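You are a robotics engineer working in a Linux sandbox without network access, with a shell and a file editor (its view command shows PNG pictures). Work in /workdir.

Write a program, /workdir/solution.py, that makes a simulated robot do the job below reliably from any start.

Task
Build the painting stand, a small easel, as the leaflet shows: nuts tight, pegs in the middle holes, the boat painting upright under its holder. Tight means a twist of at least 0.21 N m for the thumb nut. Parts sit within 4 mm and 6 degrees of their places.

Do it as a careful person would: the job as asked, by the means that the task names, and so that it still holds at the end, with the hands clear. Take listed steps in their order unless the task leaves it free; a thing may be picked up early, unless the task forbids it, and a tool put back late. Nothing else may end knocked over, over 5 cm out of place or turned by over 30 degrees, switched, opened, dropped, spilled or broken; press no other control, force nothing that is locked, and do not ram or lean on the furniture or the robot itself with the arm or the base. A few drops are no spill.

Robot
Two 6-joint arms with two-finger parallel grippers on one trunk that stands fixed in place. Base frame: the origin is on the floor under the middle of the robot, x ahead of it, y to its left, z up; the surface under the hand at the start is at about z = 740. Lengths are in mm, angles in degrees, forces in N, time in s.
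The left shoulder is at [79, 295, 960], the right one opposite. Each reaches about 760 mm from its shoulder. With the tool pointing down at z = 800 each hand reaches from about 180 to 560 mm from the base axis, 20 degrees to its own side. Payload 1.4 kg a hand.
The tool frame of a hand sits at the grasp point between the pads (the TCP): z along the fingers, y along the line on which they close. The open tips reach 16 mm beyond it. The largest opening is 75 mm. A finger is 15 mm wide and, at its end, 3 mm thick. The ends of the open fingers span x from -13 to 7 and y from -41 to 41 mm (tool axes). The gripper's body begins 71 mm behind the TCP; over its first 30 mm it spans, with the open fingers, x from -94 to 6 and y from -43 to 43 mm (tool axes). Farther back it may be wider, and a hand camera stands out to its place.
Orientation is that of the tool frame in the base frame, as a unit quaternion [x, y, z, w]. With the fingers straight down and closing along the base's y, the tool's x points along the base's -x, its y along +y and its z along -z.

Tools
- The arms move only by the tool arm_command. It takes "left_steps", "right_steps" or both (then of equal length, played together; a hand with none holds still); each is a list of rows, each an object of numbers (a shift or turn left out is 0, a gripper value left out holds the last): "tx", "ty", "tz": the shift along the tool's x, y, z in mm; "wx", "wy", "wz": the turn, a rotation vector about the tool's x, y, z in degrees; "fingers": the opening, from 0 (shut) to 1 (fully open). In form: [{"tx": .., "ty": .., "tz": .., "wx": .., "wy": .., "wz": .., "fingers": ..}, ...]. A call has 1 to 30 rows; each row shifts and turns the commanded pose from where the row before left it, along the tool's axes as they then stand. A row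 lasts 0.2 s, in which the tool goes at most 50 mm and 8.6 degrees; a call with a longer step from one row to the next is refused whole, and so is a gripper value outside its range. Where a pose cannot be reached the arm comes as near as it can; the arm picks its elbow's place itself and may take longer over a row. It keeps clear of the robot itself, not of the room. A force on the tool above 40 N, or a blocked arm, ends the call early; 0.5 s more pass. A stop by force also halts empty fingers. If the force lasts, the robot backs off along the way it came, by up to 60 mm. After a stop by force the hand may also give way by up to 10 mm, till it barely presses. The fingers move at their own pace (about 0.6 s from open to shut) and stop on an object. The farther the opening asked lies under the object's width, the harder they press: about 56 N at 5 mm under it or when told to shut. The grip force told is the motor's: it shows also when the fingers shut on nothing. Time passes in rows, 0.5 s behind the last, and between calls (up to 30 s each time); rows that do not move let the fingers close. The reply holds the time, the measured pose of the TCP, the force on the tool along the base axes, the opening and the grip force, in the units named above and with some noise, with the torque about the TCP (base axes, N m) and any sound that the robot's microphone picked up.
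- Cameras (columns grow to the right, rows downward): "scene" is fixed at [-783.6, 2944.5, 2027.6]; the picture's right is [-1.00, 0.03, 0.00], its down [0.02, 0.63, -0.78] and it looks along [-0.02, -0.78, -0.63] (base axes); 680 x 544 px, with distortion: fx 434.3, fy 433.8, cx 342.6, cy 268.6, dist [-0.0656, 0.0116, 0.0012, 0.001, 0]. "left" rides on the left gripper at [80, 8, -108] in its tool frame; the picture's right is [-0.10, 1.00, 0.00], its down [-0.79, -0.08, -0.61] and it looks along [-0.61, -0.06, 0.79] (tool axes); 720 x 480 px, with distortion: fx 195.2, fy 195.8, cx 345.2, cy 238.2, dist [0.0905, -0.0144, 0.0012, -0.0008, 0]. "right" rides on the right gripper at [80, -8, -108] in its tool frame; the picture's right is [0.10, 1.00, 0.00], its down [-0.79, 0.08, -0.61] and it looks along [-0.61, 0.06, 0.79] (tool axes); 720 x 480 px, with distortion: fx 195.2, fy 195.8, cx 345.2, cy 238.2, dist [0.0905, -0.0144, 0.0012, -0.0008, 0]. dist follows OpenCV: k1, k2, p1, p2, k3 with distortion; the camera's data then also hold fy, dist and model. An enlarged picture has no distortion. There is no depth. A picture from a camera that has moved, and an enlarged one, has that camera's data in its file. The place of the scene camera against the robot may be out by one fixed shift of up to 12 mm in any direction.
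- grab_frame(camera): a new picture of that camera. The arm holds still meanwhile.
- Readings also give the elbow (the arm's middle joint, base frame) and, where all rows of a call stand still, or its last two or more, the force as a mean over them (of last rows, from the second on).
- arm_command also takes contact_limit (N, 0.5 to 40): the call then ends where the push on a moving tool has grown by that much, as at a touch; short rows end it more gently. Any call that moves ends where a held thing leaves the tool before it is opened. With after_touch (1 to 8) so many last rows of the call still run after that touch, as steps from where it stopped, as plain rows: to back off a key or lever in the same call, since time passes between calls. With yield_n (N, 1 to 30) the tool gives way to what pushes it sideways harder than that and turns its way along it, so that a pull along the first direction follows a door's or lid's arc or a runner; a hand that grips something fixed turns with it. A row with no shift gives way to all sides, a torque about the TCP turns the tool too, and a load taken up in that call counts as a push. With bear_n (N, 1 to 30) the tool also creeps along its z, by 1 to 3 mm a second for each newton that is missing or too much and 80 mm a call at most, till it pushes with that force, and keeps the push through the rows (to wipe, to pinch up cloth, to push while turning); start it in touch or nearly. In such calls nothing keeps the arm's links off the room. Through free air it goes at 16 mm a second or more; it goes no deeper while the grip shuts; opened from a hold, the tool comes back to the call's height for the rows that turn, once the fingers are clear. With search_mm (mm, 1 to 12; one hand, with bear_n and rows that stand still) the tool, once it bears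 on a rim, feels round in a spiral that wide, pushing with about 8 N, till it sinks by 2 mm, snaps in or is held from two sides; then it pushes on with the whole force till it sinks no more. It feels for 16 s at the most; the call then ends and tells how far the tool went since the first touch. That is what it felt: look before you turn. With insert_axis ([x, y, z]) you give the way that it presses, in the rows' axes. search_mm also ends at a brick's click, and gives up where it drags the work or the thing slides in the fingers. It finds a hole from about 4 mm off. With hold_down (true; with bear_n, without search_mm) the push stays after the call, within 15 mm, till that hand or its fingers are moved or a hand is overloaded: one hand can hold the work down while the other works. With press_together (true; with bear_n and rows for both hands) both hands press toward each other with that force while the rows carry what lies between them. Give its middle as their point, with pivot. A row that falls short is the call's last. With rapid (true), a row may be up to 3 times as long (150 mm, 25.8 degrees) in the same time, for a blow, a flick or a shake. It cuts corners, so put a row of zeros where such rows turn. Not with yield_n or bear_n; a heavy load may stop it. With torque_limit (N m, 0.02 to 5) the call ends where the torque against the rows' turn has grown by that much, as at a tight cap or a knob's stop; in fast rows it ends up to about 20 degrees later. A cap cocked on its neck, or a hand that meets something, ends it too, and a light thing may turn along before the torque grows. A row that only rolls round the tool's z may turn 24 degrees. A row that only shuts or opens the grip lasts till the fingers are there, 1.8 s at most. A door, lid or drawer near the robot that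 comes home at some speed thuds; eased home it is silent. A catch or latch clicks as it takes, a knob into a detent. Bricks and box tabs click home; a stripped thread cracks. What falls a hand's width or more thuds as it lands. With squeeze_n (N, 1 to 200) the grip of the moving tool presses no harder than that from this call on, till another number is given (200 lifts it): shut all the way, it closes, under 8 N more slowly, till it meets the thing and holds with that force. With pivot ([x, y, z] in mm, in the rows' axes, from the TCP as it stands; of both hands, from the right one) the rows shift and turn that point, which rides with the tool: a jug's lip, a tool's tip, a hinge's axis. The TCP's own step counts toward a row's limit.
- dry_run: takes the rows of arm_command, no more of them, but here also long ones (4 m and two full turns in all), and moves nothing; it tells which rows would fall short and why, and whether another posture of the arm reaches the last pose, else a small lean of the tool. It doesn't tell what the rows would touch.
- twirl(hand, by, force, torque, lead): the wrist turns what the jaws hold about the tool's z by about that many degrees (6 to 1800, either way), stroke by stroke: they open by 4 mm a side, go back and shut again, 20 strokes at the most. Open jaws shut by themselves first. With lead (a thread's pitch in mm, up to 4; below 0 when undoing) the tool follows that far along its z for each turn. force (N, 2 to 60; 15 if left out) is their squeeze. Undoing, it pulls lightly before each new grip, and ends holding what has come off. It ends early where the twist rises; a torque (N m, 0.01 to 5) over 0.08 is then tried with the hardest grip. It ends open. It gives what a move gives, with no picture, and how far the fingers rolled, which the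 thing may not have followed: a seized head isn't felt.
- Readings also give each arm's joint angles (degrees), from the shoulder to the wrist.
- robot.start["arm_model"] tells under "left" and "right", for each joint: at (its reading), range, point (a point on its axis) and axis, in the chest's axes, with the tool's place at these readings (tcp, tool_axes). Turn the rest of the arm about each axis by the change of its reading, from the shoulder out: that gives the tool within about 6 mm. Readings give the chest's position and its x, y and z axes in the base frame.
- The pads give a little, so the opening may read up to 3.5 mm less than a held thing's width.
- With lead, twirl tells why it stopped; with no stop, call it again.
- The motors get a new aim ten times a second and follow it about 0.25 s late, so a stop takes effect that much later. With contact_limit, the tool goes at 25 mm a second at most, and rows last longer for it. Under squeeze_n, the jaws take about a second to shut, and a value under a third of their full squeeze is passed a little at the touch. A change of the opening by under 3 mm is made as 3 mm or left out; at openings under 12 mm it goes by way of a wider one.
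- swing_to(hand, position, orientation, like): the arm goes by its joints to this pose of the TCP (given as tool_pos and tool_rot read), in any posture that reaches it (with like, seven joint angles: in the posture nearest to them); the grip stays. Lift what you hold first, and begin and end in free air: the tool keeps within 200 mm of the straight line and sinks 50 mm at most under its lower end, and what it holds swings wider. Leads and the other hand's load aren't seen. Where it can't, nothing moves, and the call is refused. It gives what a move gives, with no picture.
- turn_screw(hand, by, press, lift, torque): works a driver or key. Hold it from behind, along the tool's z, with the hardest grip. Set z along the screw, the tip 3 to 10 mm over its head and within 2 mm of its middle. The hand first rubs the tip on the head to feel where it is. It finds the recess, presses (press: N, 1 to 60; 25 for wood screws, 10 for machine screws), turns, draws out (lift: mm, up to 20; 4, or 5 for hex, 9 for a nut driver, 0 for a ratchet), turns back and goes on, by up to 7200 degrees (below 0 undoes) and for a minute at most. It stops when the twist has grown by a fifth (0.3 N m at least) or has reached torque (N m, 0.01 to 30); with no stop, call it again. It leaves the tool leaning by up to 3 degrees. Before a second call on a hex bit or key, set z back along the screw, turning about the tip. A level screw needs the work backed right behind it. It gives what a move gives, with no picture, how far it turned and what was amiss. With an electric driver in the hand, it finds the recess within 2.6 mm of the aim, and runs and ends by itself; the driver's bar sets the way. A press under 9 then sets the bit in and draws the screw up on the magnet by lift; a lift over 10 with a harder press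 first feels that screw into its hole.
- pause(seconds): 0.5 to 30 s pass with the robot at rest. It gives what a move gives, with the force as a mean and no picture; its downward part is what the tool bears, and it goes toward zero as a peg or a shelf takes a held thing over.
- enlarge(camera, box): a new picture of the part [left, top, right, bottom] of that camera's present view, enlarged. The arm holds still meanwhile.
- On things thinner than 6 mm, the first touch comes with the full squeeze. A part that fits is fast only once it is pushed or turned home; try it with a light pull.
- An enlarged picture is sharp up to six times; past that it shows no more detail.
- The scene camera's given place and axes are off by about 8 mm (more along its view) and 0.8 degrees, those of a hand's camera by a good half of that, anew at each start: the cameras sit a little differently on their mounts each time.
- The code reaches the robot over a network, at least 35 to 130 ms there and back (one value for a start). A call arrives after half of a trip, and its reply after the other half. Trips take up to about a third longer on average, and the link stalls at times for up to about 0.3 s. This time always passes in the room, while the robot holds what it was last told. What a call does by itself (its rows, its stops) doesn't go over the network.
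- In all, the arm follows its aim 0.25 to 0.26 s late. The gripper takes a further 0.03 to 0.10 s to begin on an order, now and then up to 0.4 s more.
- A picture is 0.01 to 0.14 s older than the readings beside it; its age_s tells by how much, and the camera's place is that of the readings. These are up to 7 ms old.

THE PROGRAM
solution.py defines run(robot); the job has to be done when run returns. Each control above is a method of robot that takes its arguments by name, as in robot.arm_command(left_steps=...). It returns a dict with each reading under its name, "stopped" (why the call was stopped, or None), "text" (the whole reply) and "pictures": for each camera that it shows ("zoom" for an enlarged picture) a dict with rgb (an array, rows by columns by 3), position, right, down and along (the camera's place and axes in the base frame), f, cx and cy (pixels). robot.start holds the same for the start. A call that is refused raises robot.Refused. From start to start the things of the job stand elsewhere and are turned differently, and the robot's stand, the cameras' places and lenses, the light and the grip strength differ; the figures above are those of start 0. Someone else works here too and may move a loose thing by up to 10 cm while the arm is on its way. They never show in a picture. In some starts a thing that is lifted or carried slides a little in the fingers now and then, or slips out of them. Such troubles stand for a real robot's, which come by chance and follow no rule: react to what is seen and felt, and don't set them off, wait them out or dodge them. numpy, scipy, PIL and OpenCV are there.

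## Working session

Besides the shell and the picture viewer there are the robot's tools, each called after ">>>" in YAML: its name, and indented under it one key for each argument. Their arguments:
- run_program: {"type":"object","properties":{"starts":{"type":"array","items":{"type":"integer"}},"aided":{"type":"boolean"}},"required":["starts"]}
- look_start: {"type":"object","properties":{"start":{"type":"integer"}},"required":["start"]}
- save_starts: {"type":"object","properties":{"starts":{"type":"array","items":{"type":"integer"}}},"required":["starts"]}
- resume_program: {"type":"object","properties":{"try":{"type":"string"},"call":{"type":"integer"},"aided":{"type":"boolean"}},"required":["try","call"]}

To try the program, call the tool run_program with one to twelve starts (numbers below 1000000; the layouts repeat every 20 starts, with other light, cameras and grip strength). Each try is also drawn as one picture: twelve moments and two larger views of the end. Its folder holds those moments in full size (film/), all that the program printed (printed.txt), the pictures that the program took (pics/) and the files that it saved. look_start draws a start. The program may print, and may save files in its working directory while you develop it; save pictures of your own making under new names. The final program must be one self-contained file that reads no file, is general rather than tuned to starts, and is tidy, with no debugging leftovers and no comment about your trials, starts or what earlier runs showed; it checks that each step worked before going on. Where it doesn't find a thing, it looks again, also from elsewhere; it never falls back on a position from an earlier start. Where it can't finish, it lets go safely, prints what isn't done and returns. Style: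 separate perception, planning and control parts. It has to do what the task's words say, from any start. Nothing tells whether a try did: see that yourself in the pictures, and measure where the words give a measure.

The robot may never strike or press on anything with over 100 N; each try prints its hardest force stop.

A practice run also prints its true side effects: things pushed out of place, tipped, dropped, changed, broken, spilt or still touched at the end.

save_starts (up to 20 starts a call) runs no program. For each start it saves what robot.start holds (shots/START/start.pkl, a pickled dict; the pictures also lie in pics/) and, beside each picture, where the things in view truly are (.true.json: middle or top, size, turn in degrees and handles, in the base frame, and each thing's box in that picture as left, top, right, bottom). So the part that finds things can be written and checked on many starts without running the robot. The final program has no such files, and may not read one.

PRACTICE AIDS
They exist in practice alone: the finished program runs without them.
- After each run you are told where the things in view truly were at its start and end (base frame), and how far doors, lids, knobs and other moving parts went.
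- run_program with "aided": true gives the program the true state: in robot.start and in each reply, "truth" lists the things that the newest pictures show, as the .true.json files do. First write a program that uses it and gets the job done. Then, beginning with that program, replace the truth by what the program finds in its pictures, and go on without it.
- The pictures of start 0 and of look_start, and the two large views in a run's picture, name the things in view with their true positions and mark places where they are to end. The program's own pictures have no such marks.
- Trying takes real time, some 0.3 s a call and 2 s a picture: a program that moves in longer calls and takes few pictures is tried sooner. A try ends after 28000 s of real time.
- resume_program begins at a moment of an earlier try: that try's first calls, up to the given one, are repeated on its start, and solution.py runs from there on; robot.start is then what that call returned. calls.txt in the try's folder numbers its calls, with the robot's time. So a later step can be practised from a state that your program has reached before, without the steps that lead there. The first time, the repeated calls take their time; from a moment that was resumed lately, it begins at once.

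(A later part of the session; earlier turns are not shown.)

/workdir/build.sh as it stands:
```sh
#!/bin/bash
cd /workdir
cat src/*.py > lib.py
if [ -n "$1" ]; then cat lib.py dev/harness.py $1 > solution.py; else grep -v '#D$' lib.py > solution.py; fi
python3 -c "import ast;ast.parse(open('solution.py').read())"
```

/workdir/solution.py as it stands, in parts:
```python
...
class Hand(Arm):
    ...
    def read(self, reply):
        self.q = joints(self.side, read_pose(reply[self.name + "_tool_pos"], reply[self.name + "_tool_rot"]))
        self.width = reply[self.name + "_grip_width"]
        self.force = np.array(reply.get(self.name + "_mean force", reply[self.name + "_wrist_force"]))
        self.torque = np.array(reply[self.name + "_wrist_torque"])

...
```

```bash
cd /workdir; cat src/85_build.py
```

```text
# =============================================================================
# Control: fitting the parts to the easel
# =============================================================================

SEATED = 2.5                                      # mm that a part may seem to be out and still be home
SNUG, TIGHT = 0.17, 0.29                          # N m beyond the twist of a free nut


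class Builder(Worker):
    def __init__(self, robot):
        super().__init__(robot)
        self.move = None                          # the one that last brought a part to the easel
        self.threaded = False                     # whether that is a nut that has caught its thread
        self.shots = []                           # the views from which a part was last watched
        self.failures = []                        # (seat, hand) for each part that would not go in

    @property
    def easel(self):
        return self.scene.named("base")[0]

    def way(self, seat):
        return self.easel.pose[:3, :3] @ seat.way

    def tool_at(self, hand, pose):
        """The tool's pose that has the load at this pose on the easel."""
        return self.easel.pose @ pose @ inv(hand.load.place.pose)

    def offsets(self, thing, seat, home):
        """Where each of a part's tips is from home, in the easel's axes."""
        return apply(inv(self.easel.pose) @ thing.pose @ inv(home), seat.tips) - seat.tips

    def offset(self, thing, seat, home):
        return self.offsets(thing, seat, home).mean(0)

    def level(self, thing, seat, home):
        """Whether all tips of a part are down alike."""
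        return np.ptp(self.offsets(thing, seat, home) @ seat.way) < 4.5

    def out(self, thing, seat, home):
        """How far a part is still out of its seat."""
        return self.offset(thing, seat, home) @ seat.way

    def joint(self, thing, seat, out):
        """Points of a part and of the easel near where they meet when it is this far out.
        Both may have given way there since they were last seen."""
        spots = apply(self.easel.pose @ seat.out(out), seat.tips)
        near = []
        for body, mm, degrees in ((self.easel, 1.8, 0.4), (thing, 0.7, 0.2)):
            self.scene.loosen(body, doubt(mm, degrees, inv(body.pose) @ shift(*spots.mean(0))))
            points = apply(body.pose, body.shape.skin)
            points = points[apart(points, 0, spots, 0) < 70]
            near.append(points[::len(points) // 25 + 1])
        return np.vstack(near)

    def glance(self, hand, thing, seat, out):
        """See a part and the easel from where the hand is. Returns whether both showed."""
        return self.scene.sight(hand.picture_of(self.joint(thing, seat, out)), self.easel, thing)

    def watch(self, hand, thing, seat, out, views):
        """See a part and the easel from several sides. Returns how many of the views showed both."""
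        points, self.shots, seen = self.joint(thing, seat, out), [], 0
        toward = self.easel.pose[:3, :3] @ (self.rng.normal(0, 0.15), -1, 0.9)
        while seen < views and len(self.shots) < views + 2:
            ways = [self.way(seat), *(unit(shot.pose[:3, 3] - points.mean(0)) for shot in self.shots)]
            shot = self.view(hand, points, toward=toward, distance=max(200.0, np.ptp(seat.tips[:, 0])), unlike=ways)
            if shot is None:
                break
            self.shots.append(shot)
            seen += self.scene.sight(shot, self.easel, thing)
        return seen

    def look_at(self, hand, thing, seat, out):
        """Find a part on the easel that the hand has let go; a loose one is best seen from the front."""
        sightings, views = self.easel.sightings, 1 + seat.loose
        seen = (not seat.loose and self.glance(hand, thing, seat, out)) or self.watch(hand.other, thing, seat, out, views)
        if seen < views and len(self.shots) > 1:
            seen += self.scene.hunt(thing, self.shots, self.rng)
        if not (seen or self.glance(hand, thing, seat, out)):
            if self.easel.sightings == sightings:
                raise Trouble("the easel is not where it was")
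            self.scene.lose(thing)
            raise Trouble(f"the {thing.kind.name} does not show on the easel")

    def set_up(self):
        """Stand the base where both hands can build on it, moving parts aside that are in the way."""
        for _ in range(6):
            (site, *_), (merit, *_) = building_sites(self.scene, self.hands)
            if site_merit(self.scene, self.hands, self.easel.pose[None])[0] > merit - 3:
                return
            blocking = [thing for thing in self.scene.things if thing is not self.easel and in_the_way(self.scene, self.hands, thing, site)]
            if not blocking:
                move = self.fetch([self.easel], Goal(site))
                return self.lay_down(move.hand, move.pose)
            if not self.clear_away(blocking[0], site):
                self.drag(blocking[0])
        raise Trouble("there is no room to build")

    def gather(self):
        """Bring nearer the small parts that the growing easel would put out of easy reach;
        the painting has to make way if it stands too close to one."""
        site, painting = self.easel.pose, self.scene.named("painting")[0]
        easel = [(seat.kind.shape, site @ seat.pose) for seat in SEATS.values()]
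        for thing in self.scene.named("nut") + self.scene.named("holder"):
            if Router(self.scene, self.hands, thing, easel).ease() < 0.5 and not self.clear_away(thing, site):
                if np.linalg.norm((painting.middle - thing.middle)[:2]) < 160:
                    self.inspect(painting)
                    self.clear_away(painting, site)
                    self.clear_away(thing, site)

    def line_up(self, hand, seat, home, stages):
        tool = self.tool_at(hand, home)
        hand.glide(tool, apply(inv(tool) @ self.easel.pose, seat.tips), self.way(seat), stages)

    def draw_back(self, hand, seat, home, out):
        """Pull the held part straight back till it is at least this far out."""
        mm = out - self.out(hand.load, seat, home)
        if mm > 4:
            hand.glide(hand.tool(), [PAD], self.way(seat), np.linspace(0, mm, int(mm / 15) + 5)[1:], tries=0)

    def take_aim(self, hand, seat, home, out):
        """Learn how the held part stands to the easel while it is about this far out."""
        seen = 0
        if seat.twist:
            for angle in (-seat.twist, 0):
                self.line_up(hand, seat, home @ turn(Z, angle), (out + 4,))
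                seen += self.glance(hand, hand.load, seat, out)
        else:
            self.glance(hand, hand.load, seat, out)
        if not (seen or self.watch(hand.other, hand.load, seat, out, 2)):
            raise Trouble(f"the {seat.kind.name} and its place cannot be seen together")

    def loosens(self, hand, seat, home):
        """Wiggle a part that is stuck; wider and wider if it is well inside. Returns whether it went on."""
        out = self.out(hand.load, seat, home)
        radii = (3, 5, 7) if out < seat.depths[0] - 6 else (2.5,)
        for radius in () if seat.loose or seat.twist or out < SEATED else radii:
            hand.wiggle(self.way(seat), radius)
            print('    wiggle',radius,self.offset(hand.load,seat,home)@BEAM[:3,:3],round(hand.force@self.way(seat),1)) if VERB[0] else 0  #D
            if self.out(hand.load, seat, home) < out - 2.5:
                return True
        return False

    def slide_in(self, hand, seat, home, until):
        """Push the part in by short steps, setting it straight anew at each one, till it is only
        this far out or goes no farther under the seat's force."""
        step, force, lag = 3.5, 0, hand.lag
        for _ in range(70):
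            out = self.out(hand.load, seat, home)
            if out < until + 0.7:
                break
            ahead = [out - depth for depth in (*seat.depths, 0) if depth < out + 5]
            step = min(step, max(min(ahead, default=0) - 2, 3), max(out - until, 2))
            tip = apply(self.easel.pose @ seat.out(out), seat.tips.mean(0))
            hand.press(self.tool_at(hand, seat.out(out - step) @ home), lag + hand.lean(-force * self.way(seat), tip))
            print('   ',self.offset(hand.load,seat,home)@BEAM[:3,:3],force,hand.force@self.easel.pose[:3,:3]@BEAM[:3,:3]) if VERB[0]>1 else 0  #D
            if out - self.out(hand.load, seat, home) > 0.4 * step + 0.3:
                step, force, lag = min(1.6 * step, 14), max(force - 1, 0), lag if force else hand.lag
            elif force < seat.force:
                step, force = 2, min(force + 2, seat.force)
            elif not self.loosens(hand, seat, home):
                break

    def push(self, hand, seat, home, until):
        """Slide the part in, and look how far it truly is still out."""
        thing = hand.load
        self.slide_in(hand, seat, home, until)
        hand.relax()
        self.check_hold(hand)
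        out = max(self.out(thing, seat, home), seat.depths[-1] / 3)
        self.scene.loosen(self.easel, on_table(self.easel.pose, 2, 1))
        if not self.glance(hand, thing, seat, out):
            self.watch(hand.other, thing, seat, out, 1)
        return self.out(thing, seat, home)

    def insert(self, hand, seat, home):
        """Bring the held part home, by way of each place where it meets the easel.
        It is drawn back and aimed anew only as long as it has not gone in there."""
        out, astray = self.out(hand.load, seat, home), False
        for depth, until in zip(seat.depths, [depth + 10 for depth in seat.depths[1:]] + [seat.thread - 5]):
            for attempt in range(6):
                aim = home
                if out > depth - 5 or astray or seat.loose or seat.twist:
                    self.draw_back(hand, seat, home, depth + 10)
                    self.take_aim(hand, seat, home, depth + 5)
                    aside = self.rng.normal(0, 0.3 * attempt, 3)
                    aim = shift(*aside - seat.way * (aside @ seat.way)) @ home
                    self.line_up(hand, seat, aim, (depth + 9, depth + 6, depth + 3))
                else:
                    self.watch(hand.other, hand.load, seat, min(out, depth), 2)
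                out = self.push(hand, seat, aim, until)
                astray = until < 10 and np.linalg.norm(self.offset(hand.load, seat, home) - max(out, -2) * seat.way) > seat.slack
                print('  pushed',round(out,1),'astray'*int(astray))  #D
                if out > depth + 8:               # it touched sooner than it could have, so it has slid in the fingers
                    hold = inv(hand.tool()) @ shift(*(depth - out) * self.way(seat)) @ hand.load.pose
                    self.scene.put(hand.load, hold, doubt(0, 0), hand)
                    self.scene.loosen(hand.load, in_fingers(hand.load, 5, 3))
                if not astray and out < max(until, seat.thread) + SEATED + 4 * (until > 10) + 2 * seat.loose:
                    break
            else:
                raise Trouble(f"the {seat.kind.name} will not go in")

    def settle(self, hand, seat, home):
        """Lift a loose part and set it down again till it is seen to lie level; the painting,
        which nothing guides sideways, also till it is in the middle."""
        for _ in range(3):
            self.watch(hand.other, hand.load, seat, 0, 2)
            print('  centre',(self.offsets(hand.load, seat, home)@BEAM[:3,:3]).ravel())  #D
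            if not self.level(hand.load, seat, home):
                self.insert(hand, seat, home)
            elif seat.kind.name == "painting" and abs(self.offset(hand.load, seat, home)[0]) > 1:
                self.line_up(hand, seat, home, (6, 4, 2))
                self.push(hand, seat, home, -5)
            else:
                break

    def nudge(self, hand, seat, pose, mm):
        """Aim the held part this much farther out, and read the push on it at rest."""
        hand.line(self.tool_at(hand, seat.out(self.out(hand.load, seat, pose) + mm) @ pose), rest=2, roughly=True)
        return hand.force @ self.way(seat)

    def gap_under(self, hand, seat):
        """How far the held nut is above the rail as one picture shows it, if that end of the rail may have been lifted."""
        nut, rail = hand.load, SEATS["rail"].pose
        shot, stud = hand.picture_of(self.joint(nut, seat, seat.thread)), inv(rail) @ frame(X, seat.way, seat.tips[0])
        fit = fit_part(shot, RAIL, self.easel.pose @ rail, doubt((1.5, 1.5, 4), 1.5, stud), [*shot.robot, (nut.shape, nut.pose)])
        print('   gap',round(fit.found,2),(inv(fit.pose @ stud) @ nut.pose)[:3, 3],round(self.out(nut,seat,seat.pose),1),round(hand.force@self.way(seat)))  #D
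        return (inv(fit.pose @ stud) @ nut.pose)[2, 3] if fit.found > 0.2 else np.nan

    def holds_on(self, hand, seat, pose):
        """Lift the held nut a little. Returns whether its stud came along."""
        self.glance(hand, hand.load, seat, seat.thread)
        gap_before, pressed = self.gap_under(hand, seat), self.out(hand.load, seat, pose)
        for _ in range(7):
            if self.nudge(hand, seat, pose, 2.5) < -18 or self.out(hand.load, seat, pose) > pressed + 4.5:
                break
        return self.gap_under(hand, seat) < gap_before + 2.3

    def catch_thread(self, hand, seat, home):
        """Turn the held nut while pressing it on its stud. Returns whether it then withstands a light pull."""
        for angle in range(0, seat.twist + 1, 15):
            pose = home @ turn(Z, -angle)
            push = self.nudge(hand, seat, pose, -0.3)
            for _ in range(3 if angle < seat.twist else 0):
                if push < seat.force:
                    push = self.nudge(hand, seat, pose, -1.8)
        hand.relax()
        if not self.holds_on(hand, seat, pose):
            self.line_up(hand, seat, pose, (seat.depths[0] + 6,))
            return False
        self.threaded = True
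        hand.relax()
        self.slide_in(hand, seat, pose, seat.thread - 5)
        hand.relax()
        return True

    def start_nut(self, hand, seat, home):
        """Set the held nut on its stud, again and again till it has caught the thread."""
        for _ in range(5):
            if np.linalg.norm(self.offset(hand.load, seat, home) - seat.thread * seat.way) > 4:
                self.insert(hand, seat, home)
            if self.catch_thread(hand, seat, home):
                return
        self.line_up(hand, seat, home, (seat.depths[0] + 6,))     # turned back, it is sure to be free
        raise Trouble("the nut does not catch its thread")

    def stroke(self, hand, seat):
        """The tool poses by which a hand can turn the nut at a seat."""
        space = Space(hand, self.scene.bodies(but=self.scene.named("nut")), later=True)
        return strokes(space, self.easel.pose @ seat.pose @ shift(z=1))

    def hand_over(self, move, seat):
        """Let the other hand take the place of one that can hardly turn a started nut."""
        tools = self.stroke(move.hand.other, seat)
        if len(self.stroke(move.hand, seat)) < min(len(tools), 8):
            move.hand.withdraw()
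            move.hand.bound = ()
            self.park(move.hand)
            move.hand, move.pick = move.hand.other, inv(self.easel.pose @ move.pose) @ tools[0]
            self.go(move.hand, move.hand.solve(backed(tools[0], 45)), spread(move.width))

    def screw_down(self, hand, seat, nut, home):
        """Run a started nut down stroke by stroke, and tighten it."""
        self.look_at(hand, nut, seat, seat.thread)
        if np.linalg.norm(self.offset(nut, seat, home) - seat.thread / 2 * seat.way) > 8:
            self.threaded = False
            raise Trouble("the nut has not stayed on its stud")
        self.park(hand.other)
        tools = self.stroke(hand, seat)
        if len(tools) < 6:
            raise Trouble("the nut is out of reach")
        free, open_width = [], hand.opening
        for _ in range(int(440 / len(tools))):
            self.regrip(hand, tools, open_width, 25)
            stopped = hand.play(hand.solve(tools[1:]), torque_limit=SNUG)
            if stopped and self.tighten(hand, seat, tools, open_width, np.median(free or [0.1])):
                return
            free.append(self.twist(hand, seat))
        raise Trouble("the nut does not get tight")

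    def twist(self, hand, seat):
        """The torque in N m against a clockwise turn about a seat's axis."""
        lever = hand.tool()[:3, 3] - apply(self.easel.pose, seat.tips[0])
        return (hand.torque + np.cross(lever / 1000, hand.force)) @ self.way(seat)

    def regrip(self, hand, tools, open_width, squeeze):
        """Open, go back to the start of a stroke, and take hold of the nut again."""
        hand.grip(open_width)
        here = int(np.argmin([gap(hand.tool(), tool)[1] for tool in tools]))
        if max(gap(hand.tool(), tools[here])) > 8:
            hand.line(tools[here])
        hand.play(hand.solve(tools[here::-1]))
        hand.glide(tools[0], [PAD], Z, (0,), within=1.5, tries=1)
        hand.grip(0, squeeze_n=squeeze)
        if abs(hand.width - NUT.size[0]) > 4:
            raise Trouble("the nut is not between the fingers")

    def tighten(self, hand, seat, tools, open_width, free):
        """Turn on by small steps till the twist is well over what is asked, bearing down so that
        the easel does not turn along. Returns whether it got there."""
        self.regrip(hand, tools, open_width, 200)
        lead, twists = hand.aim - hand.q + hand.lean(-7 * self.way(seat), apply(hand.tool(), PAD)), [0.0, 0.0]
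        for tool in (blend(a, b, share / 3) for a, b in zip(tools[:7], tools[1:]) for share in (1, 2, 3)):
            hand.play([hand.solve(tool) + lead] * 3)
            twists.append(self.twist(hand, seat) - free)
            if np.mean(twists[-3:]) > TIGHT:
                break
        print('   twists',round(free,2),np.round(twists,2).tolist())  #D
        hand.relax()
        return np.mean(twists[-3:]) > TIGHT - 0.03

    def sits(self, hand, seat, thing, home):
        """Look at a part that was let go. Returns whether it sits in its place."""
        self.scene.put(thing, self.easel.pose @ home, doubt(2.5, 2, shift(*thing.shape.middle)))
        self.look_at(hand, thing, seat, seat.depths[-1] / 2)
        print('result', thing.kind.name, self.offset(thing,seat,home)@BEAM[:3,:3], to_step(inv(self.easel.pose @ home) @ thing.pose)[3:])  #D
        offset, out = self.offset(thing, seat, home), self.out(thing, seat, home)
        if seat.loose:
            centred = abs(offset[0]) < 3 and abs(offset[1]) < 5 and self.level(thing, seat, home)
        else:
            centred = np.linalg.norm(offset - out * seat.way) < seat.slack
        return centred and -6 < out < 3 and gap(self.easel.pose @ home, thing.pose)[1] < 7

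    def bring_home(self, move, seat):
        """Put the held part in and let it go. One that will not go in is drawn out again."""
        hand, home = move.hand, move.pose
        tools = [self.tool_at(hand, seat.out(out) @ home) for out in (*np.arange(0, seat.depths[0], 60), seat.depths[0] + 12)]
        hand.bound = hand.solve(np.array([*tools, backed(tools[0], 45)]))
        try:
            self.check_hold(hand)
            (self.start_nut if seat.twist else self.insert)(hand, seat, home)
            if seat.loose:
                self.settle(hand, seat, home)
            move.pick = move.tool = inv(move.thing.place.pose)
        except Slipped as slip:
            print("Trouble:", slip)
        except Trouble:
            if not self.threaded:
                self.failures.append((seat, hand))
                self.draw_back(hand, seat, home, seat.depths[0] + 12)
                raise
        self.release(hand)
        if not self.threaded:
            hand.withdraw()

    def come_with_part(self, seat):
        """Come up to a seat with its part. One that was left on the easel is taken
        up again where it is, unless it needs no more pushing in."""
        move = self.move
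        if move and move.thing in self.scene.things and move.thing.aloft:
            self.park(move.hand.other)
            self.scene.put(move.thing, self.easel.pose @ move.pose, doubt(0, 0))
            self.go(move.hand, move.hand.solve(backed(move.thing.pose @ move.pick, 45)), spread(move.width))
            if self.sits(move.hand, seat, move.thing, move.pose):
                self.threaded = bool(seat.twist)
            elif not self.threaded:
                self.seize(move)
        else:
            handicaps = {hand: 5 * self.failures.count((seat, hand)) + 20 * (seat.twist and len(self.stroke(hand, seat)) < 12)
                         for hand in self.hands}
            move = self.fetch(self.scene.named(seat.kind.name), seat.goal(self.easel.pose, handicaps))
            move.pose = inv(self.easel.pose) @ move.pose @ turn(Z, seat.twist)
            self.move, self.threaded = move, False
            self.go(move.hand, move.hand.solve(self.tool_at(move.hand, shift(*seat.entry) @ move.pose)))
        return move

    def fit(self, seat):
        """Bring a part to its seat and see that it sits there; from then on it is one with the easel."""
        move = self.come_with_part(seat)
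        thing, home = move.thing, seat.sag @ (seat.pose if seat.loose else move.pose)
        if move.hand.load:
            self.bring_home(move, seat)
        if self.threaded:
            self.hand_over(move, seat)
        hand = move.hand
        if self.threaded:
            try:
                self.screw_down(hand, seat, thing, home)
            finally:
                hand.grip(spread(move.width))
                hand.withdraw()
        hand.bound = ()
        if not self.sits(hand, seat, thing, home) or (seat.twist and not self.threaded):
            raise Trouble(f"the {seat.kind.name} does not sit in its place")
        self.scene.remove(thing)
        self.easel.shape = self.easel.shape.joined(thing.shape, home)

    def press_home(self, seat):
        """Push a peg fully in again with the shut fingertips; laying the ledge on may have drawn it out."""
        plan = poke(self.scene, self.hands, self.easel.pose @ seat.sag @ seat.pose)
        if plan is None:
            return print("A peg is out of the fingertips' reach.")
        hand, tool = plan[0], inv(self.easel.pose) @ plan[1]
        self.park(hand.other)
        self.go(hand, hand.solve(self.easel.pose @ seat.out(40) @ tool), 0)
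        self.scene.loosen(self.easel, on_table(self.easel.pose, 3, 1.5))
        if not self.scene.sight(hand.picture_of(apply(self.easel.pose, seat.tips), 70), self.easel):
            self.inspect(self.easel)
            self.park(hand.other)
            self.go(hand, hand.solve(self.easel.pose @ seat.out(40) @ tool))
        hand.glide(self.easel.pose @ tool, FINGER_ENDS, self.way(seat), (25, 18, 12), within=1.0, tries=3)
        hand.shove(self.easel.pose @ tool, self.way(seat), seat.force)
        print('  shoved', hand.name, ((hand.tool()[:3,3]-(self.easel.pose @ tool)[:3,3])@(self.easel.pose@BEAM)[:3,:3]), hand.tool()[:3,2])  #D
        hand.line(self.easel.pose @ seat.out(40) @ tool)
        self.scene.loosen(self.easel, on_table(self.easel.pose, 3, 1.5))
        self.scene.sight(hand.picture_of(apply(self.easel.pose, seat.tips), 70), self.easel)

    def recover(self):
        """Empty the hands, make sure of where the easel stands, and find what is lost."""
        self.stand_back()
        for easel in self.scene.named("base"):
            self.inspect(easel)
        while self.scene.lost:
            thing = self.scene.lost[0]
            try:
                self.search(thing)
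            except Trouble:
                if not (self.move and thing is self.move.thing):
                    raise
                self.scene.lost.remove(thing)     # not on the table, so it is looked for on the easel once more
                self.scene.add(thing)
```

```bash
cd /workdir; ./build.sh; grep -n "VERB\|#D" solution.py; wc solution.py; cat > dev/unused.py <<'E'
import ast,collections,re
src=open('/workdir/solution.py').read()
t=ast.parse(src)
uses=collections.Counter()
for n in ast.walk(t):
    if isinstance(n,ast.Name) and isinstance(n.ctx,ast.Load): uses[n.id]+=1
    if isinstance(n,ast.Attribute) and isinstance(n.ctx,ast.Load): uses[n.attr]+=1
for n in ast.walk(t):
    if isinstance(n,(ast.FunctionDef,ast.ClassDef)) and not uses[n.name] and not n.name.startswith('__'): print('def',n.name,n.lineno)
    if isinstance(n,(ast.Import,ast.ImportFrom)):
        for a in n.names:
            if not uses[a.asname or a.name]: print('import',a.name)
    if isinstance(n,ast.Attribute) and isinstance(n.ctx,ast.Store) and not uses[n.attr]: print('attr',n.attr,n.lineno)
for n in t.body:
    if isinstance(n,ast.Assign):
        for m in ast.walk(n):
            if isinstance(m,ast.Name) and isinstance(m.ctx,ast.Store) and not uses[m.id]: print('global',m.id,m.lineno)
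for f in ast.walk(t):
    if isinstance(f,ast.FunctionDef):
        loads={m.id for m in ast.walk(f) if isinstance(m,ast.Name) and isinstance(m.ctx,ast.Load)}
        for m in ast.walk(f):
            if isinstance(m,ast.Name) and isinstance(m.ctx,ast.Store) and m.id not in loads and m.id!='_': print('local',f.name,m.id,m.lineno)
        for a in f.args.args:
            if a.arg not in loads and a.arg!='self': print('arg',f.name,a.arg)
print(max(map(len,src.splitlines())), sum(len(l)>140 for l in src.splitlines()))
E
python3 dev/unused.py
```

```text
  2697  17200 141596 solution.py
152 3
```

```bash
cd /workdir; cat src/40_view.py src/42_fit.py src/44_estimate.py
```

```text
# =============================================================================
# Perception: pictures, and fitting the parts' edges to them
# =============================================================================

# How each material shows: log brightness, yellowness and warmth, against pale wood.
TONES = {"wood": (0, 0, 0), "dark": (-1.1, -0.15, -0.1), "brass": (0, 0.7, 0.7),
         "steel": (-0.4, 0, -0.45), "canvas": (0.1, 0, -0.7), "robot": (-1.3, 0, -0.55),
         "table": (-0.3, 0.28, 0.45), "room": (0, 0, -0.5), "paper": (0.2, 0, -0.45), "sea": (-0.4, -0.1, -1.6)}
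CONTRAST = np.array([0.22, 0.07, 0.16])
SPREAD_OF_TONES = np.array([0.35, 0.11, 0.2], np.float32)


class View:
    """One picture with its lens; pose is the camera's (x right, y down, z along)."""

    def __init__(self, picture, pose):
        self.rgb, self.pose = picture["rgb"], pose
        self.f = np.array([picture["f"], picture.get("fy", picture["f"])], float)
        self.centre = np.array([picture["cx"], picture["cy"]], float)
        self.dist = np.array(picture.get("dist", np.zeros(5)), float)
        self.size = np.array(self.rgb.shape[1::-1])
        soft = cv2.GaussianBlur(self.rgb.astype(np.float32), (0, 0), 0.8)
        r, g, b = np.log(soft + 8).transpose(2, 0, 1)
        self.tones = np.dstack([(r + 2 * g + b) / 4, 2 * g - r - b, r - b])

    def project(self, points):
        """Pixels of points given in the base frame; far outside for what the lens cannot see."""
        local = apply(inv(self.pose), points)
        depth = np.maximum(local[..., 2], 1e-3)
        x, y = local[..., 0] / depth, local[..., 1] / depth
        k1, k2, p1, p2, k3 = self.dist
        r2 = np.minimum(x * x + y * y, 4.0)
        gain = 1 + r2 * (k1 + r2 * (k2 + r2 * k3))
        u = x * gain + 2 * p1 * x * y + p2 * (r2 + 2 * x * x)
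        v = y * gain + p1 * (r2 + 2 * y * y) + 2 * p2 * x * y
        return np.clip(np.stack([u, v], -1) * self.f + self.centre, -1e4, 1e4)

    def rays(self, pixels):
        lens = np.array([[self.f[0], 0, self.centre[0]], [0, self.f[1], self.centre[1]], [0, 0, 1]])
        flat = cv2.undistortPoints(np.reshape(pixels, (-1, 1, 2)).astype(float), lens, self.dist)[:, 0]
        return np.c_[flat, np.ones(len(flat))] @ self.pose[:3, :3].T

    def shows(self, pixels, border=3):
        return ((pixels > border) & (pixels < self.size - 1 - border)).all(-1)

    def sample(self, pixels):
        pixels = pixels.astype(np.float32)
        return cv2.remap(self.tones, pixels[..., 0], pixels[..., 1], cv2.INTER_LINEAR,
                         borderMode=cv2.BORDER_REPLICATE)


def trace(bodies, eye, rays):
    """What rays meet first among (shape, pose) bodies: (share of the ray, tone, material)."""
    with np.errstate(divide="ignore", invalid="ignore"):
        ground = eye + rays * ((TABLE - eye[2]) / rays[:, 2])[:, None]
    on_table = (rays[:, 2] < 0) & (ground[:, 0] > 100) & (ground[:, 0] < 900)
    material = np.where(on_table, "table", "room").astype(object)
    nearest, shade = np.full(len(rays), np.inf), np.zeros(len(rays))
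    for shape, pose in bodies:
        share, solid, normal = shape.cast(apply(inv(pose), eye), rays @ pose[:3, :3])
        hit = share < nearest
        nearest[hit] = share[hit]
        material[hit] = [shape.solids[i].tone for i in solid[hit]]
        shade[hit] = 0.5 * (normal[hit] @ pose[2, :3] - 1)
    tone = np.array([TONES[name] for name in material], float).reshape(-1, 3)
    return nearest, tone + np.outer(shade, [1, 0, -0.15]), material


class Outline:
    """Points on the edges of a part that a view should show, with the step of tone due there."""

    def __init__(self, view, shape, pose, others=(), spacing=7.0):
        self.view = view
        eye = view.pose[:3, 3]
        a, b, n0, n1 = shape.edges.transpose(1, 0, 2)
        to_eye = apply(inv(pose), eye) - (a + b) / 2
        sees0, sees1 = (n0 * to_eye).sum(1) > 0, (n1 * to_eye).sum(1) > 0
        opening = np.arange(len(a)) >= shape.first_opening
        rounded = ((n0 * n1).sum(1) > 0.85) & ~opening
        shown = np.where(rounded, sees0 != sees1, sees0 | sees1)
        shown[opening] = ((n0 * to_eye).sum(1) > 0.25 * np.linalg.norm(to_eye, axis=1))[opening]
        length = np.linalg.norm(view.project(apply(pose, a)) - view.project(apply(pose, b)), axis=1)
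        counts = np.where(shown & (length > 1), np.clip(np.round(length / spacing), 1, 90), 0).astype(int)
        edge = np.repeat(np.arange(len(a)), counts)
        share = (np.arange(len(edge)) - np.repeat(np.cumsum(counts) - counts, counts) + 0.5) / counts[edge]
        local = a[edge] + (b - a)[edge] * share[:, None]
        points = apply(pose, local)
        pixels = view.project(points)
        along = view.project(apply(pose, local + (b - a)[edge] * 1e-3)) - pixels
        along /= np.linalg.norm(along, axis=1, keepdims=True) + 1e-12
        normal = np.c_[-along[:, 1], along[:, 0]]
        keep = np.flatnonzero(view.shows(pixels))
        step = np.zeros((0, 3))
        if len(keep):
            rays = np.vstack([points[keep] - eye, view.rays(pixels[keep] + 2 * normal[keep]),
                              view.rays(pixels[keep] - 2 * normal[keep])])
            reach, tone, material = trace([(shape, pose), *others], eye, rays)
            reach, tone, material = reach.reshape(3, -1), tone.reshape(3, -1, 3), material.reshape(3, -1)
            step = tone[1] - tone[2]
            step[opening[edge[keep]]] = (0.9, 0, 0)
            free = (1 - reach[0]) * np.linalg.norm(rays[:len(keep)], axis=1) < 0.8
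            free &= np.abs(step).sum(1) > 1e-3
            hidden = material == "robot"
            free &= hidden[1] != hidden[2] if shape.solids[0].tone == "robot" else ~hidden.any(0)
            keep, step = keep[free], step[free] / CONTRAST
        self.local, self.pixels, self.normal, self.along = local[keep], pixels[keep], normal[keep], along[keep]
        self.step, edge = step, edge[keep]
        self.share = np.minimum(length[edge] / spacing, 1) / (1 + np.bincount(edge)[edge] / 8)

    def evidence(self, reach):
        """How much like the due edge the picture is at whole pixels to either side of each point."""
        offsets = np.arange(-reach - 3, reach + 4)
        line = self.pixels[:, None] + offsets[:, None] * self.normal[:, None]
        profile = sum(self.view.sample(line + k * self.along[:, None]) for k in (-2.5, -0.8, 0.8, 2.5))
        profile /= 4 * CONTRAST
        near, wide = profile[:, 4:-2] - profile[:, 2:-4], profile[:, 6:] - profile[:, :-6]
        due = np.linalg.norm(self.step, axis=1)[:, None]
        size = np.linalg.norm(near, axis=2)
        agrees = (near * self.step[:, None]).sum(2) / (size * due + 1e-9)
        trust = np.clip(due / 2.5, 0, 0.9)
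        lasting = np.clip((near * wide).sum(2) / (size * size + 1e-9), 0.2, 1.3)
        return size, size * lasting * (1 - trust + trust * np.clip(agrees + 0.2, 0, 1))

    def peaks(self, reach):
        """Likely edges beside each point: (offsets in pixels, weights from 0 to 1)."""
        size, worth = self.evidence(reach + 1)
        before, here, after = size[:, :-2], size[:, 1:-1], size[:, 2:]
        weight = np.where((here > before) & (here >= after), worth[:, 1:-1] ** 2, 0)
        offset = np.arange(-reach, reach + 1) + (after - before) / (2 * (2 * here - before - after) + 1e-9)
        best = np.argsort(-weight, axis=1)[:, :4]
        weight = np.take_along_axis(weight, best, 1)
        weight = weight / (weight + 1) * (weight / (weight[:, :1] + 1e-9)) ** 0.5
        return np.clip(np.take_along_axis(offset, best, 1), -reach - 1, reach + 1), weight


class Fit:
    """A part's pose as a picture tells it. information is about steps of the pose in its own
    frame; found is the share of the due edge points that the picture shows."""

    def __init__(self, pose, information, found, count):
        self.pose, self.information, self.found, self.count = pose, information, found, count


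def carry(T):
    """The matrix that tells a small step of a frame as a step of its parent frame."""
    R = T[:3, :3]
    return np.block([[R, math.radians(1) * cross_matrix(T[:3, 3]) @ R], [np.zeros((3, 3)), R]])


def doubt(mm, degrees, axes=np.eye(4)):
    """The covariance of a pose that is unsure by so much along and about the axes of a frame."""
    sigma = np.r_[np.broadcast_to(mm, 3), np.broadcast_to(degrees, 3)]
    return carry(axes) @ np.diag(sigma ** 2.0) @ carry(axes).T


def polish(view, shape, pose, expected, covariance, others, reaches):
    """Draw the part's edges onto the nearest fitting ones of the picture."""
    stiffness = np.linalg.inv(covariance)
    fit = Fit(pose, np.zeros((6, 6)), 0.0, 0)
    for reach in reaches:
        outline = Outline(view, shape, pose, others)
        if len(outline.pixels) < 8:
            break
        offsets, weights = outline.peaks(reach)
        slopes = np.stack([((view.project(apply(pose @ from_step(nudge), outline.local)) - outline.pixels)
                            * outline.normal).sum(1) for nudge in np.eye(6) * 0.02], 1) / 0.02
        strayed = to_step(inv(expected) @ pose)
        finest = max(0.8, reach / 8, 0.3 * view.f[0] / np.linalg.norm(apply(pose, outline.local) - view.pose[:3, 3], axis=1).mean())
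        step = np.zeros(6)
        for width in np.geomspace(reach / 2, finest, 8):
            misses = offsets - (slopes @ step)[:, None]
            belief = weights * np.exp(-0.5 * (misses / width) ** 2)
            support = belief.max(1)
            belief /= belief.sum(1, keepdims=True) + 0.15
            belief *= outline.share[:, None] / width ** 2
            information = slopes.T * belief.sum(1) @ slopes
            step = np.linalg.solve(information + stiffness,
                                   slopes.T @ (belief * offsets).sum(1) - stiffness @ strayed)
        pose = pose @ from_step(step)
        due = np.clip(np.linalg.norm(outline.step, axis=1) / 2.5, 0.2, 1) * outline.share ** 0.7
        fit = Fit(pose, information, float(support @ due / due.sum()), len(support))
    return fit


def slides(view, shape, pose, others, reach, count):
    """The poses, slid across the picture by up to reach pixels, whose outlines lie best on edges."""
    outline = Outline(view, shape, pose, others, spacing=9.0)
    if len(outline.pixels) < 8:
        return []
    coarse = max(1.5, reach / 14)
    tones = cv2.resize(view.tones / CONTRAST.astype(np.float32), None, fx=1 / coarse, fy=1 / coarse,
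                       interpolation=cv2.INTER_AREA)
    n = int(reach / coarse) + 1
    slopes = [np.pad(cv2.Sobel(tones, -1, dx, 1 - dx) / 4, ((n + 1,) * 2, (n + 1,) * 2, (0, 0))) for dx in (1, 0)]
    score = np.zeros((2 * n + 1, 2 * n + 1))
    for (u, v), normal, step in zip(((outline.pixels + 0.5) / coarse).astype(int) + 1, outline.normal, outline.step):
        patch = np.s_[v:v + 2 * n + 1, u:u + 2 * n + 1]
        due = np.linalg.norm(step)
        seen = (slopes[0][patch] * normal[0] + slopes[1][patch] * normal[1]) @ (step / due)
        score += np.tanh(np.maximum(seen, -0.3 * seen) / 1.5) * min(due / 2.5, 1)
    rows, cols = np.nonzero(score == ndimage.maximum_filter(score, 3))
    centre = apply(pose, outline.local.mean(0))
    pixel = view.project(centre)
    depth = (centre - view.pose[:3, 3]) @ view.pose[:3, 2]
    poses = []
    for k in np.argsort(-score[rows, cols])[:count]:
        here, there = view.rays([pixel, pixel + (np.array([cols[k], rows[k]]) - n) * coarse])
        poses.append(shift(*(there - here) * depth) @ pose)
    return poses


def fit_part(view, shape, expected, covariance, others=()):
    """The best fit of a part near its expected pose; covariance tells how near."""
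    spread = np.sqrt(np.linalg.eigvalsh((carry(shift(*-shape.middle)) @ covariance
                                         @ carry(shift(*-shape.middle)).T)[:3, :3])[-1])
    distance = np.linalg.norm(apply(expected, shape.middle) - view.pose[:3, 3])
    reach = float(np.clip(2.5 * spread * view.f[0] / distance, 4, 110))
    starts = [expected] + (slides(view, shape, expected, others, reach, 3) if reach > 6 else [])
    first = int(np.clip(reach / 2, 5, 16))
    stiffness = np.linalg.inv(covariance)

    def merit(fit):
        strayed = to_step(inv(expected) @ fit.pose)
        return fit.found - 0.003 * strayed @ stiffness @ strayed

    best = max((polish(view, shape, start, expected, covariance, others, (first, 5)) for start in starts), key=merit)
    return polish(view, shape, best.pose, expected, covariance, others, (4, 3))


# =============================================================================
# Perception: where the hands and the things truly are, from all sightings
# =============================================================================

SHAKE = doubt(0.5, 0.15)                         # how far a hand is off in ways that are not learnt


class Arm:
    """The true pose of a hand at given readings. Its errors are learnt from pictures:
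    joint zeros, the stand's shift and tilt, the joints' give under weight, the camera's seat."""

    USUAL = np.r_[np.zeros(11), 0.05, 0.03, 0.35, 0.8, 0.0, np.zeros(6)]
    SPREAD = np.r_[1.0, 1.0, 1.5, 3.0, 3.0, 3.0, 12, 12, 12, 0.8, 0.8, 0.04, 0.06, 0.3, 0.5, 0.7, 3, 3, 5, 0.5, 0.5, 0.5]
    WEIGHTS = np.array([0.0137, 0.0098, 0.0044, 0.0039, 0.0078])
    CENTRES = [(0, 0, 130), (120, 0, 55), (0, 0, -50), (0, 0, -10), (-25, 0, -95)]

    def __init__(self, side, seat):
        self.side, self.seat = side, seat
        self.root = shift(60, 300 * side, 960)
        self.errors = self.USUAL.copy()
        self.q, self.width = np.zeros(6), WIDEST

    def axes(self, frames):
        """A point on the axis of each joint but the first, and its direction."""
        shoulder, elbow, wrist, palm = frames[:4]
        ways = [T[..., :3, 1] for T in (shoulder, elbow, wrist)] + [self.side * palm[..., :3, k] for k in (0, 2)]
        return np.stack([T[..., :3, 3] for T in (shoulder, elbow, wrist, palm, palm)], -2), np.stack(ways, -2)

    def torques(self, q):
        """Gravity's torque in N m on all joints but the first."""
        frames = links(self.side, q)
        points, ways = self.axes(frames)
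        beyond = np.triu(np.ones((5, 5))) * self.WEIGHTS
        centres = np.stack([apply(T, centre) for T, centre in zip(frames, self.CENTRES)], -2)
        levers = beyond @ centres - beyond.sum(1)[:, None] * points
        return levers[..., 0] * ways[..., 1] - levers[..., 1] * ways[..., 0]

    def stand(self):
        return about(self.root, from_step(np.r_[self.errors[6:11], 0]))

    def skew(self, torques):
        """By how much the joints truly stand off their readings."""
        return self.errors[:6] + np.insert(self.errors[11:16] * torques, 0, 0, axis=-1)

    def frames(self, q):
        stand = self.stand()
        return [stand @ T for T in links(self.side, q + self.skew(self.torques(q)))]

    def tool(self, q=None):
        return self.frames(self.q if q is None else q)[-1]

    def mount(self):
        """The camera's pose in the tool frame."""
        return self.seat @ from_step(self.errors[16:])

    def solve(self, tool):
        """The joint readings at which the hand truly has this pose."""
        true = joints(self.side, inv(self.stand()) @ tool)
        q = true - self.skew(self.torques(true - self.errors[:6]))
        return np.where(true[..., 2:3] < 16, true, q)

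    def slopes(self, q):
        """The tool's steps (base frame) for a unit of each error."""
        stand, torques = self.stand(), self.torques(q)
        points, ways = self.axes(links(self.side, q + self.skew(torques)))
        points, ways = np.vstack([self.root[:3, 3], points]), np.vstack([-self.side * Z, ways])
        screws = carry(stand) @ np.c_[np.radians(np.cross(points, ways)), ways].T
        return np.hstack([screws, carry(stand @ self.root)[:, :5], screws[:, 1:] * torques, np.zeros((6, 6))])

    def camera_slopes(self, q):
        return np.hstack([self.slopes(q)[:, :16], carry(self.tool(q) @ self.mount())])


class Shot(View):
    """A view from a hand's camera, with how both arms stood and the tall things that hide the table."""

    def __init__(self, picture, arm, arms):
        super().__init__(picture, None)
        self.arm, self.blinds = arm, []
        self.postures, self.widths = {a: a.q for a in arms}, {a: round(a.width) for a in arms}
        self.refresh()

    def refresh(self):
        """Place the camera and the robot's own parts by what is now known of the arms' errors."""
        self.tools = {arm: arm.tool(q) for arm, q in self.postures.items()}
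        self.pose = self.tools[self.arm] @ self.arm.mount()
        self.robot = [(shape, tool) for arm, tool in self.tools.items() for shape in gripper(self.widths[arm])]
        self.robot.append((TRUNK, self.arm.stand()))

    def materials(self):
        return materials(self, self.robot + self.blinds)


class Place:
    """Where something is: in the base frame, or in the tool frame of the arm that carries it."""

    def __init__(self, pose, covariance, carrier=None):
        self.pose, self.first_covariance, self.carrier = pose, covariance, carrier

    def pose_in(self, shot):
        return shot.tools[self.carrier] @ self.pose if self.carrier else self.pose


class Estimator:
    """A Kalman filter over both arms' errors and the places that it tracks."""

    def __init__(self, arms):
        self.arms, self.places = list(arms), []
        self.spread = np.tile(Arm.SPREAD, len(arms))
        self.covariance = np.diag(self.spread ** 2)

    def span(self, item):
        n = len(Arm.SPREAD)
        if item in self.arms:
            return np.arange(n) + n * self.arms.index(item)
        return np.arange(6) + len(self.spread) + 6 * self.places.index(item)

    def track(self, place):
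        self.places.append(place)
        self.covariance = block_diag(self.covariance, place.first_covariance)

    def forget(self, place):
        self.covariance = np.delete(np.delete(self.covariance, self.span(place), 0), self.span(place), 1)
        self.places.remove(place)

    def loosen(self, item, covariance):
        self.covariance[np.ix_(self.span(item), self.span(item))] += covariance

    def slopes(self, shot, place):
        """How a place seems to step in a shot for a step of each unknown, and of the camera alone."""
        back = carry(inv(place.pose_in(shot)))
        slopes = np.zeros((6, len(self.covariance)))
        slopes[:, self.span(shot.arm)] = -back @ shot.arm.camera_slopes(shot.postures[shot.arm])
        if place.carrier:
            slopes[:, self.span(place.carrier)] += back @ place.carrier.slopes(shot.postures[place.carrier])
        if place in self.places:
            slopes[:, self.span(place)] = np.eye(6)
        return slopes, back @ carry(shot.tools[shot.arm]) * (place.carrier is not shot.arm)

    def expected(self, shot, place):
        """The covariance of where a shot will show a place."""
        slopes, shaken = self.slopes(shot, place)
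        return slopes @ self.covariance @ slopes.T + 4 * shaken @ SHAKE @ shaken.T + place.first_covariance * (place not in self.places)

    def update(self, shot, fits):
        """Take in what one shot shows of some places; fits is {place: Fit}."""
        for arm in self.arms:
            self.loosen(arm, np.diag(0.01 * Arm.SPREAD) ** 2)
        seen = {place: inv(shot.pose) @ fit.pose for place, fit in fits.items()}
        information = block_diag(*(fit.information for fit in fits.values()))
        rough = block_diag(*(doubt(0.15, 0.1, inv(fit.pose) @ shot.pose @ shift(z=200)) for fit in fits.values()))
        unity, moved = np.eye(len(rough)), np.zeros(len(self.covariance))
        for _ in range(2):
            slopes, shaken = (np.vstack(part) for part in zip(*(self.slopes(shot, place) for place in fits)))
            miss = np.concatenate([to_step(inv(place.pose_in(shot)) @ shot.pose @ seen[place]) for place in fits]) + slopes @ moved
            noise, due = rough + shaken @ SHAKE @ shaken.T, slopes @ self.covariance @ slopes.T
            surprise = miss @ np.linalg.solve(unity + information @ (due + noise), information) @ miss
            damping = 1 + surprise / (15 * len(fits))
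            gain = self.covariance @ slopes.T @ np.linalg.solve(damping * unity + information @ (due + damping * noise), information)
            self.move(gain @ miss - moved)
            moved = gain @ miss
            shot.refresh()
        self.covariance -= gain @ slopes @ self.covariance
        self.covariance = (self.covariance + self.covariance.T) / 2
        return surprise

    def move(self, step):
        for arm in self.arms:
            arm.errors = arm.errors + step[self.span(arm)]
        for place in self.places:
            place.pose = place.pose @ from_step(step[self.span(place)])
```

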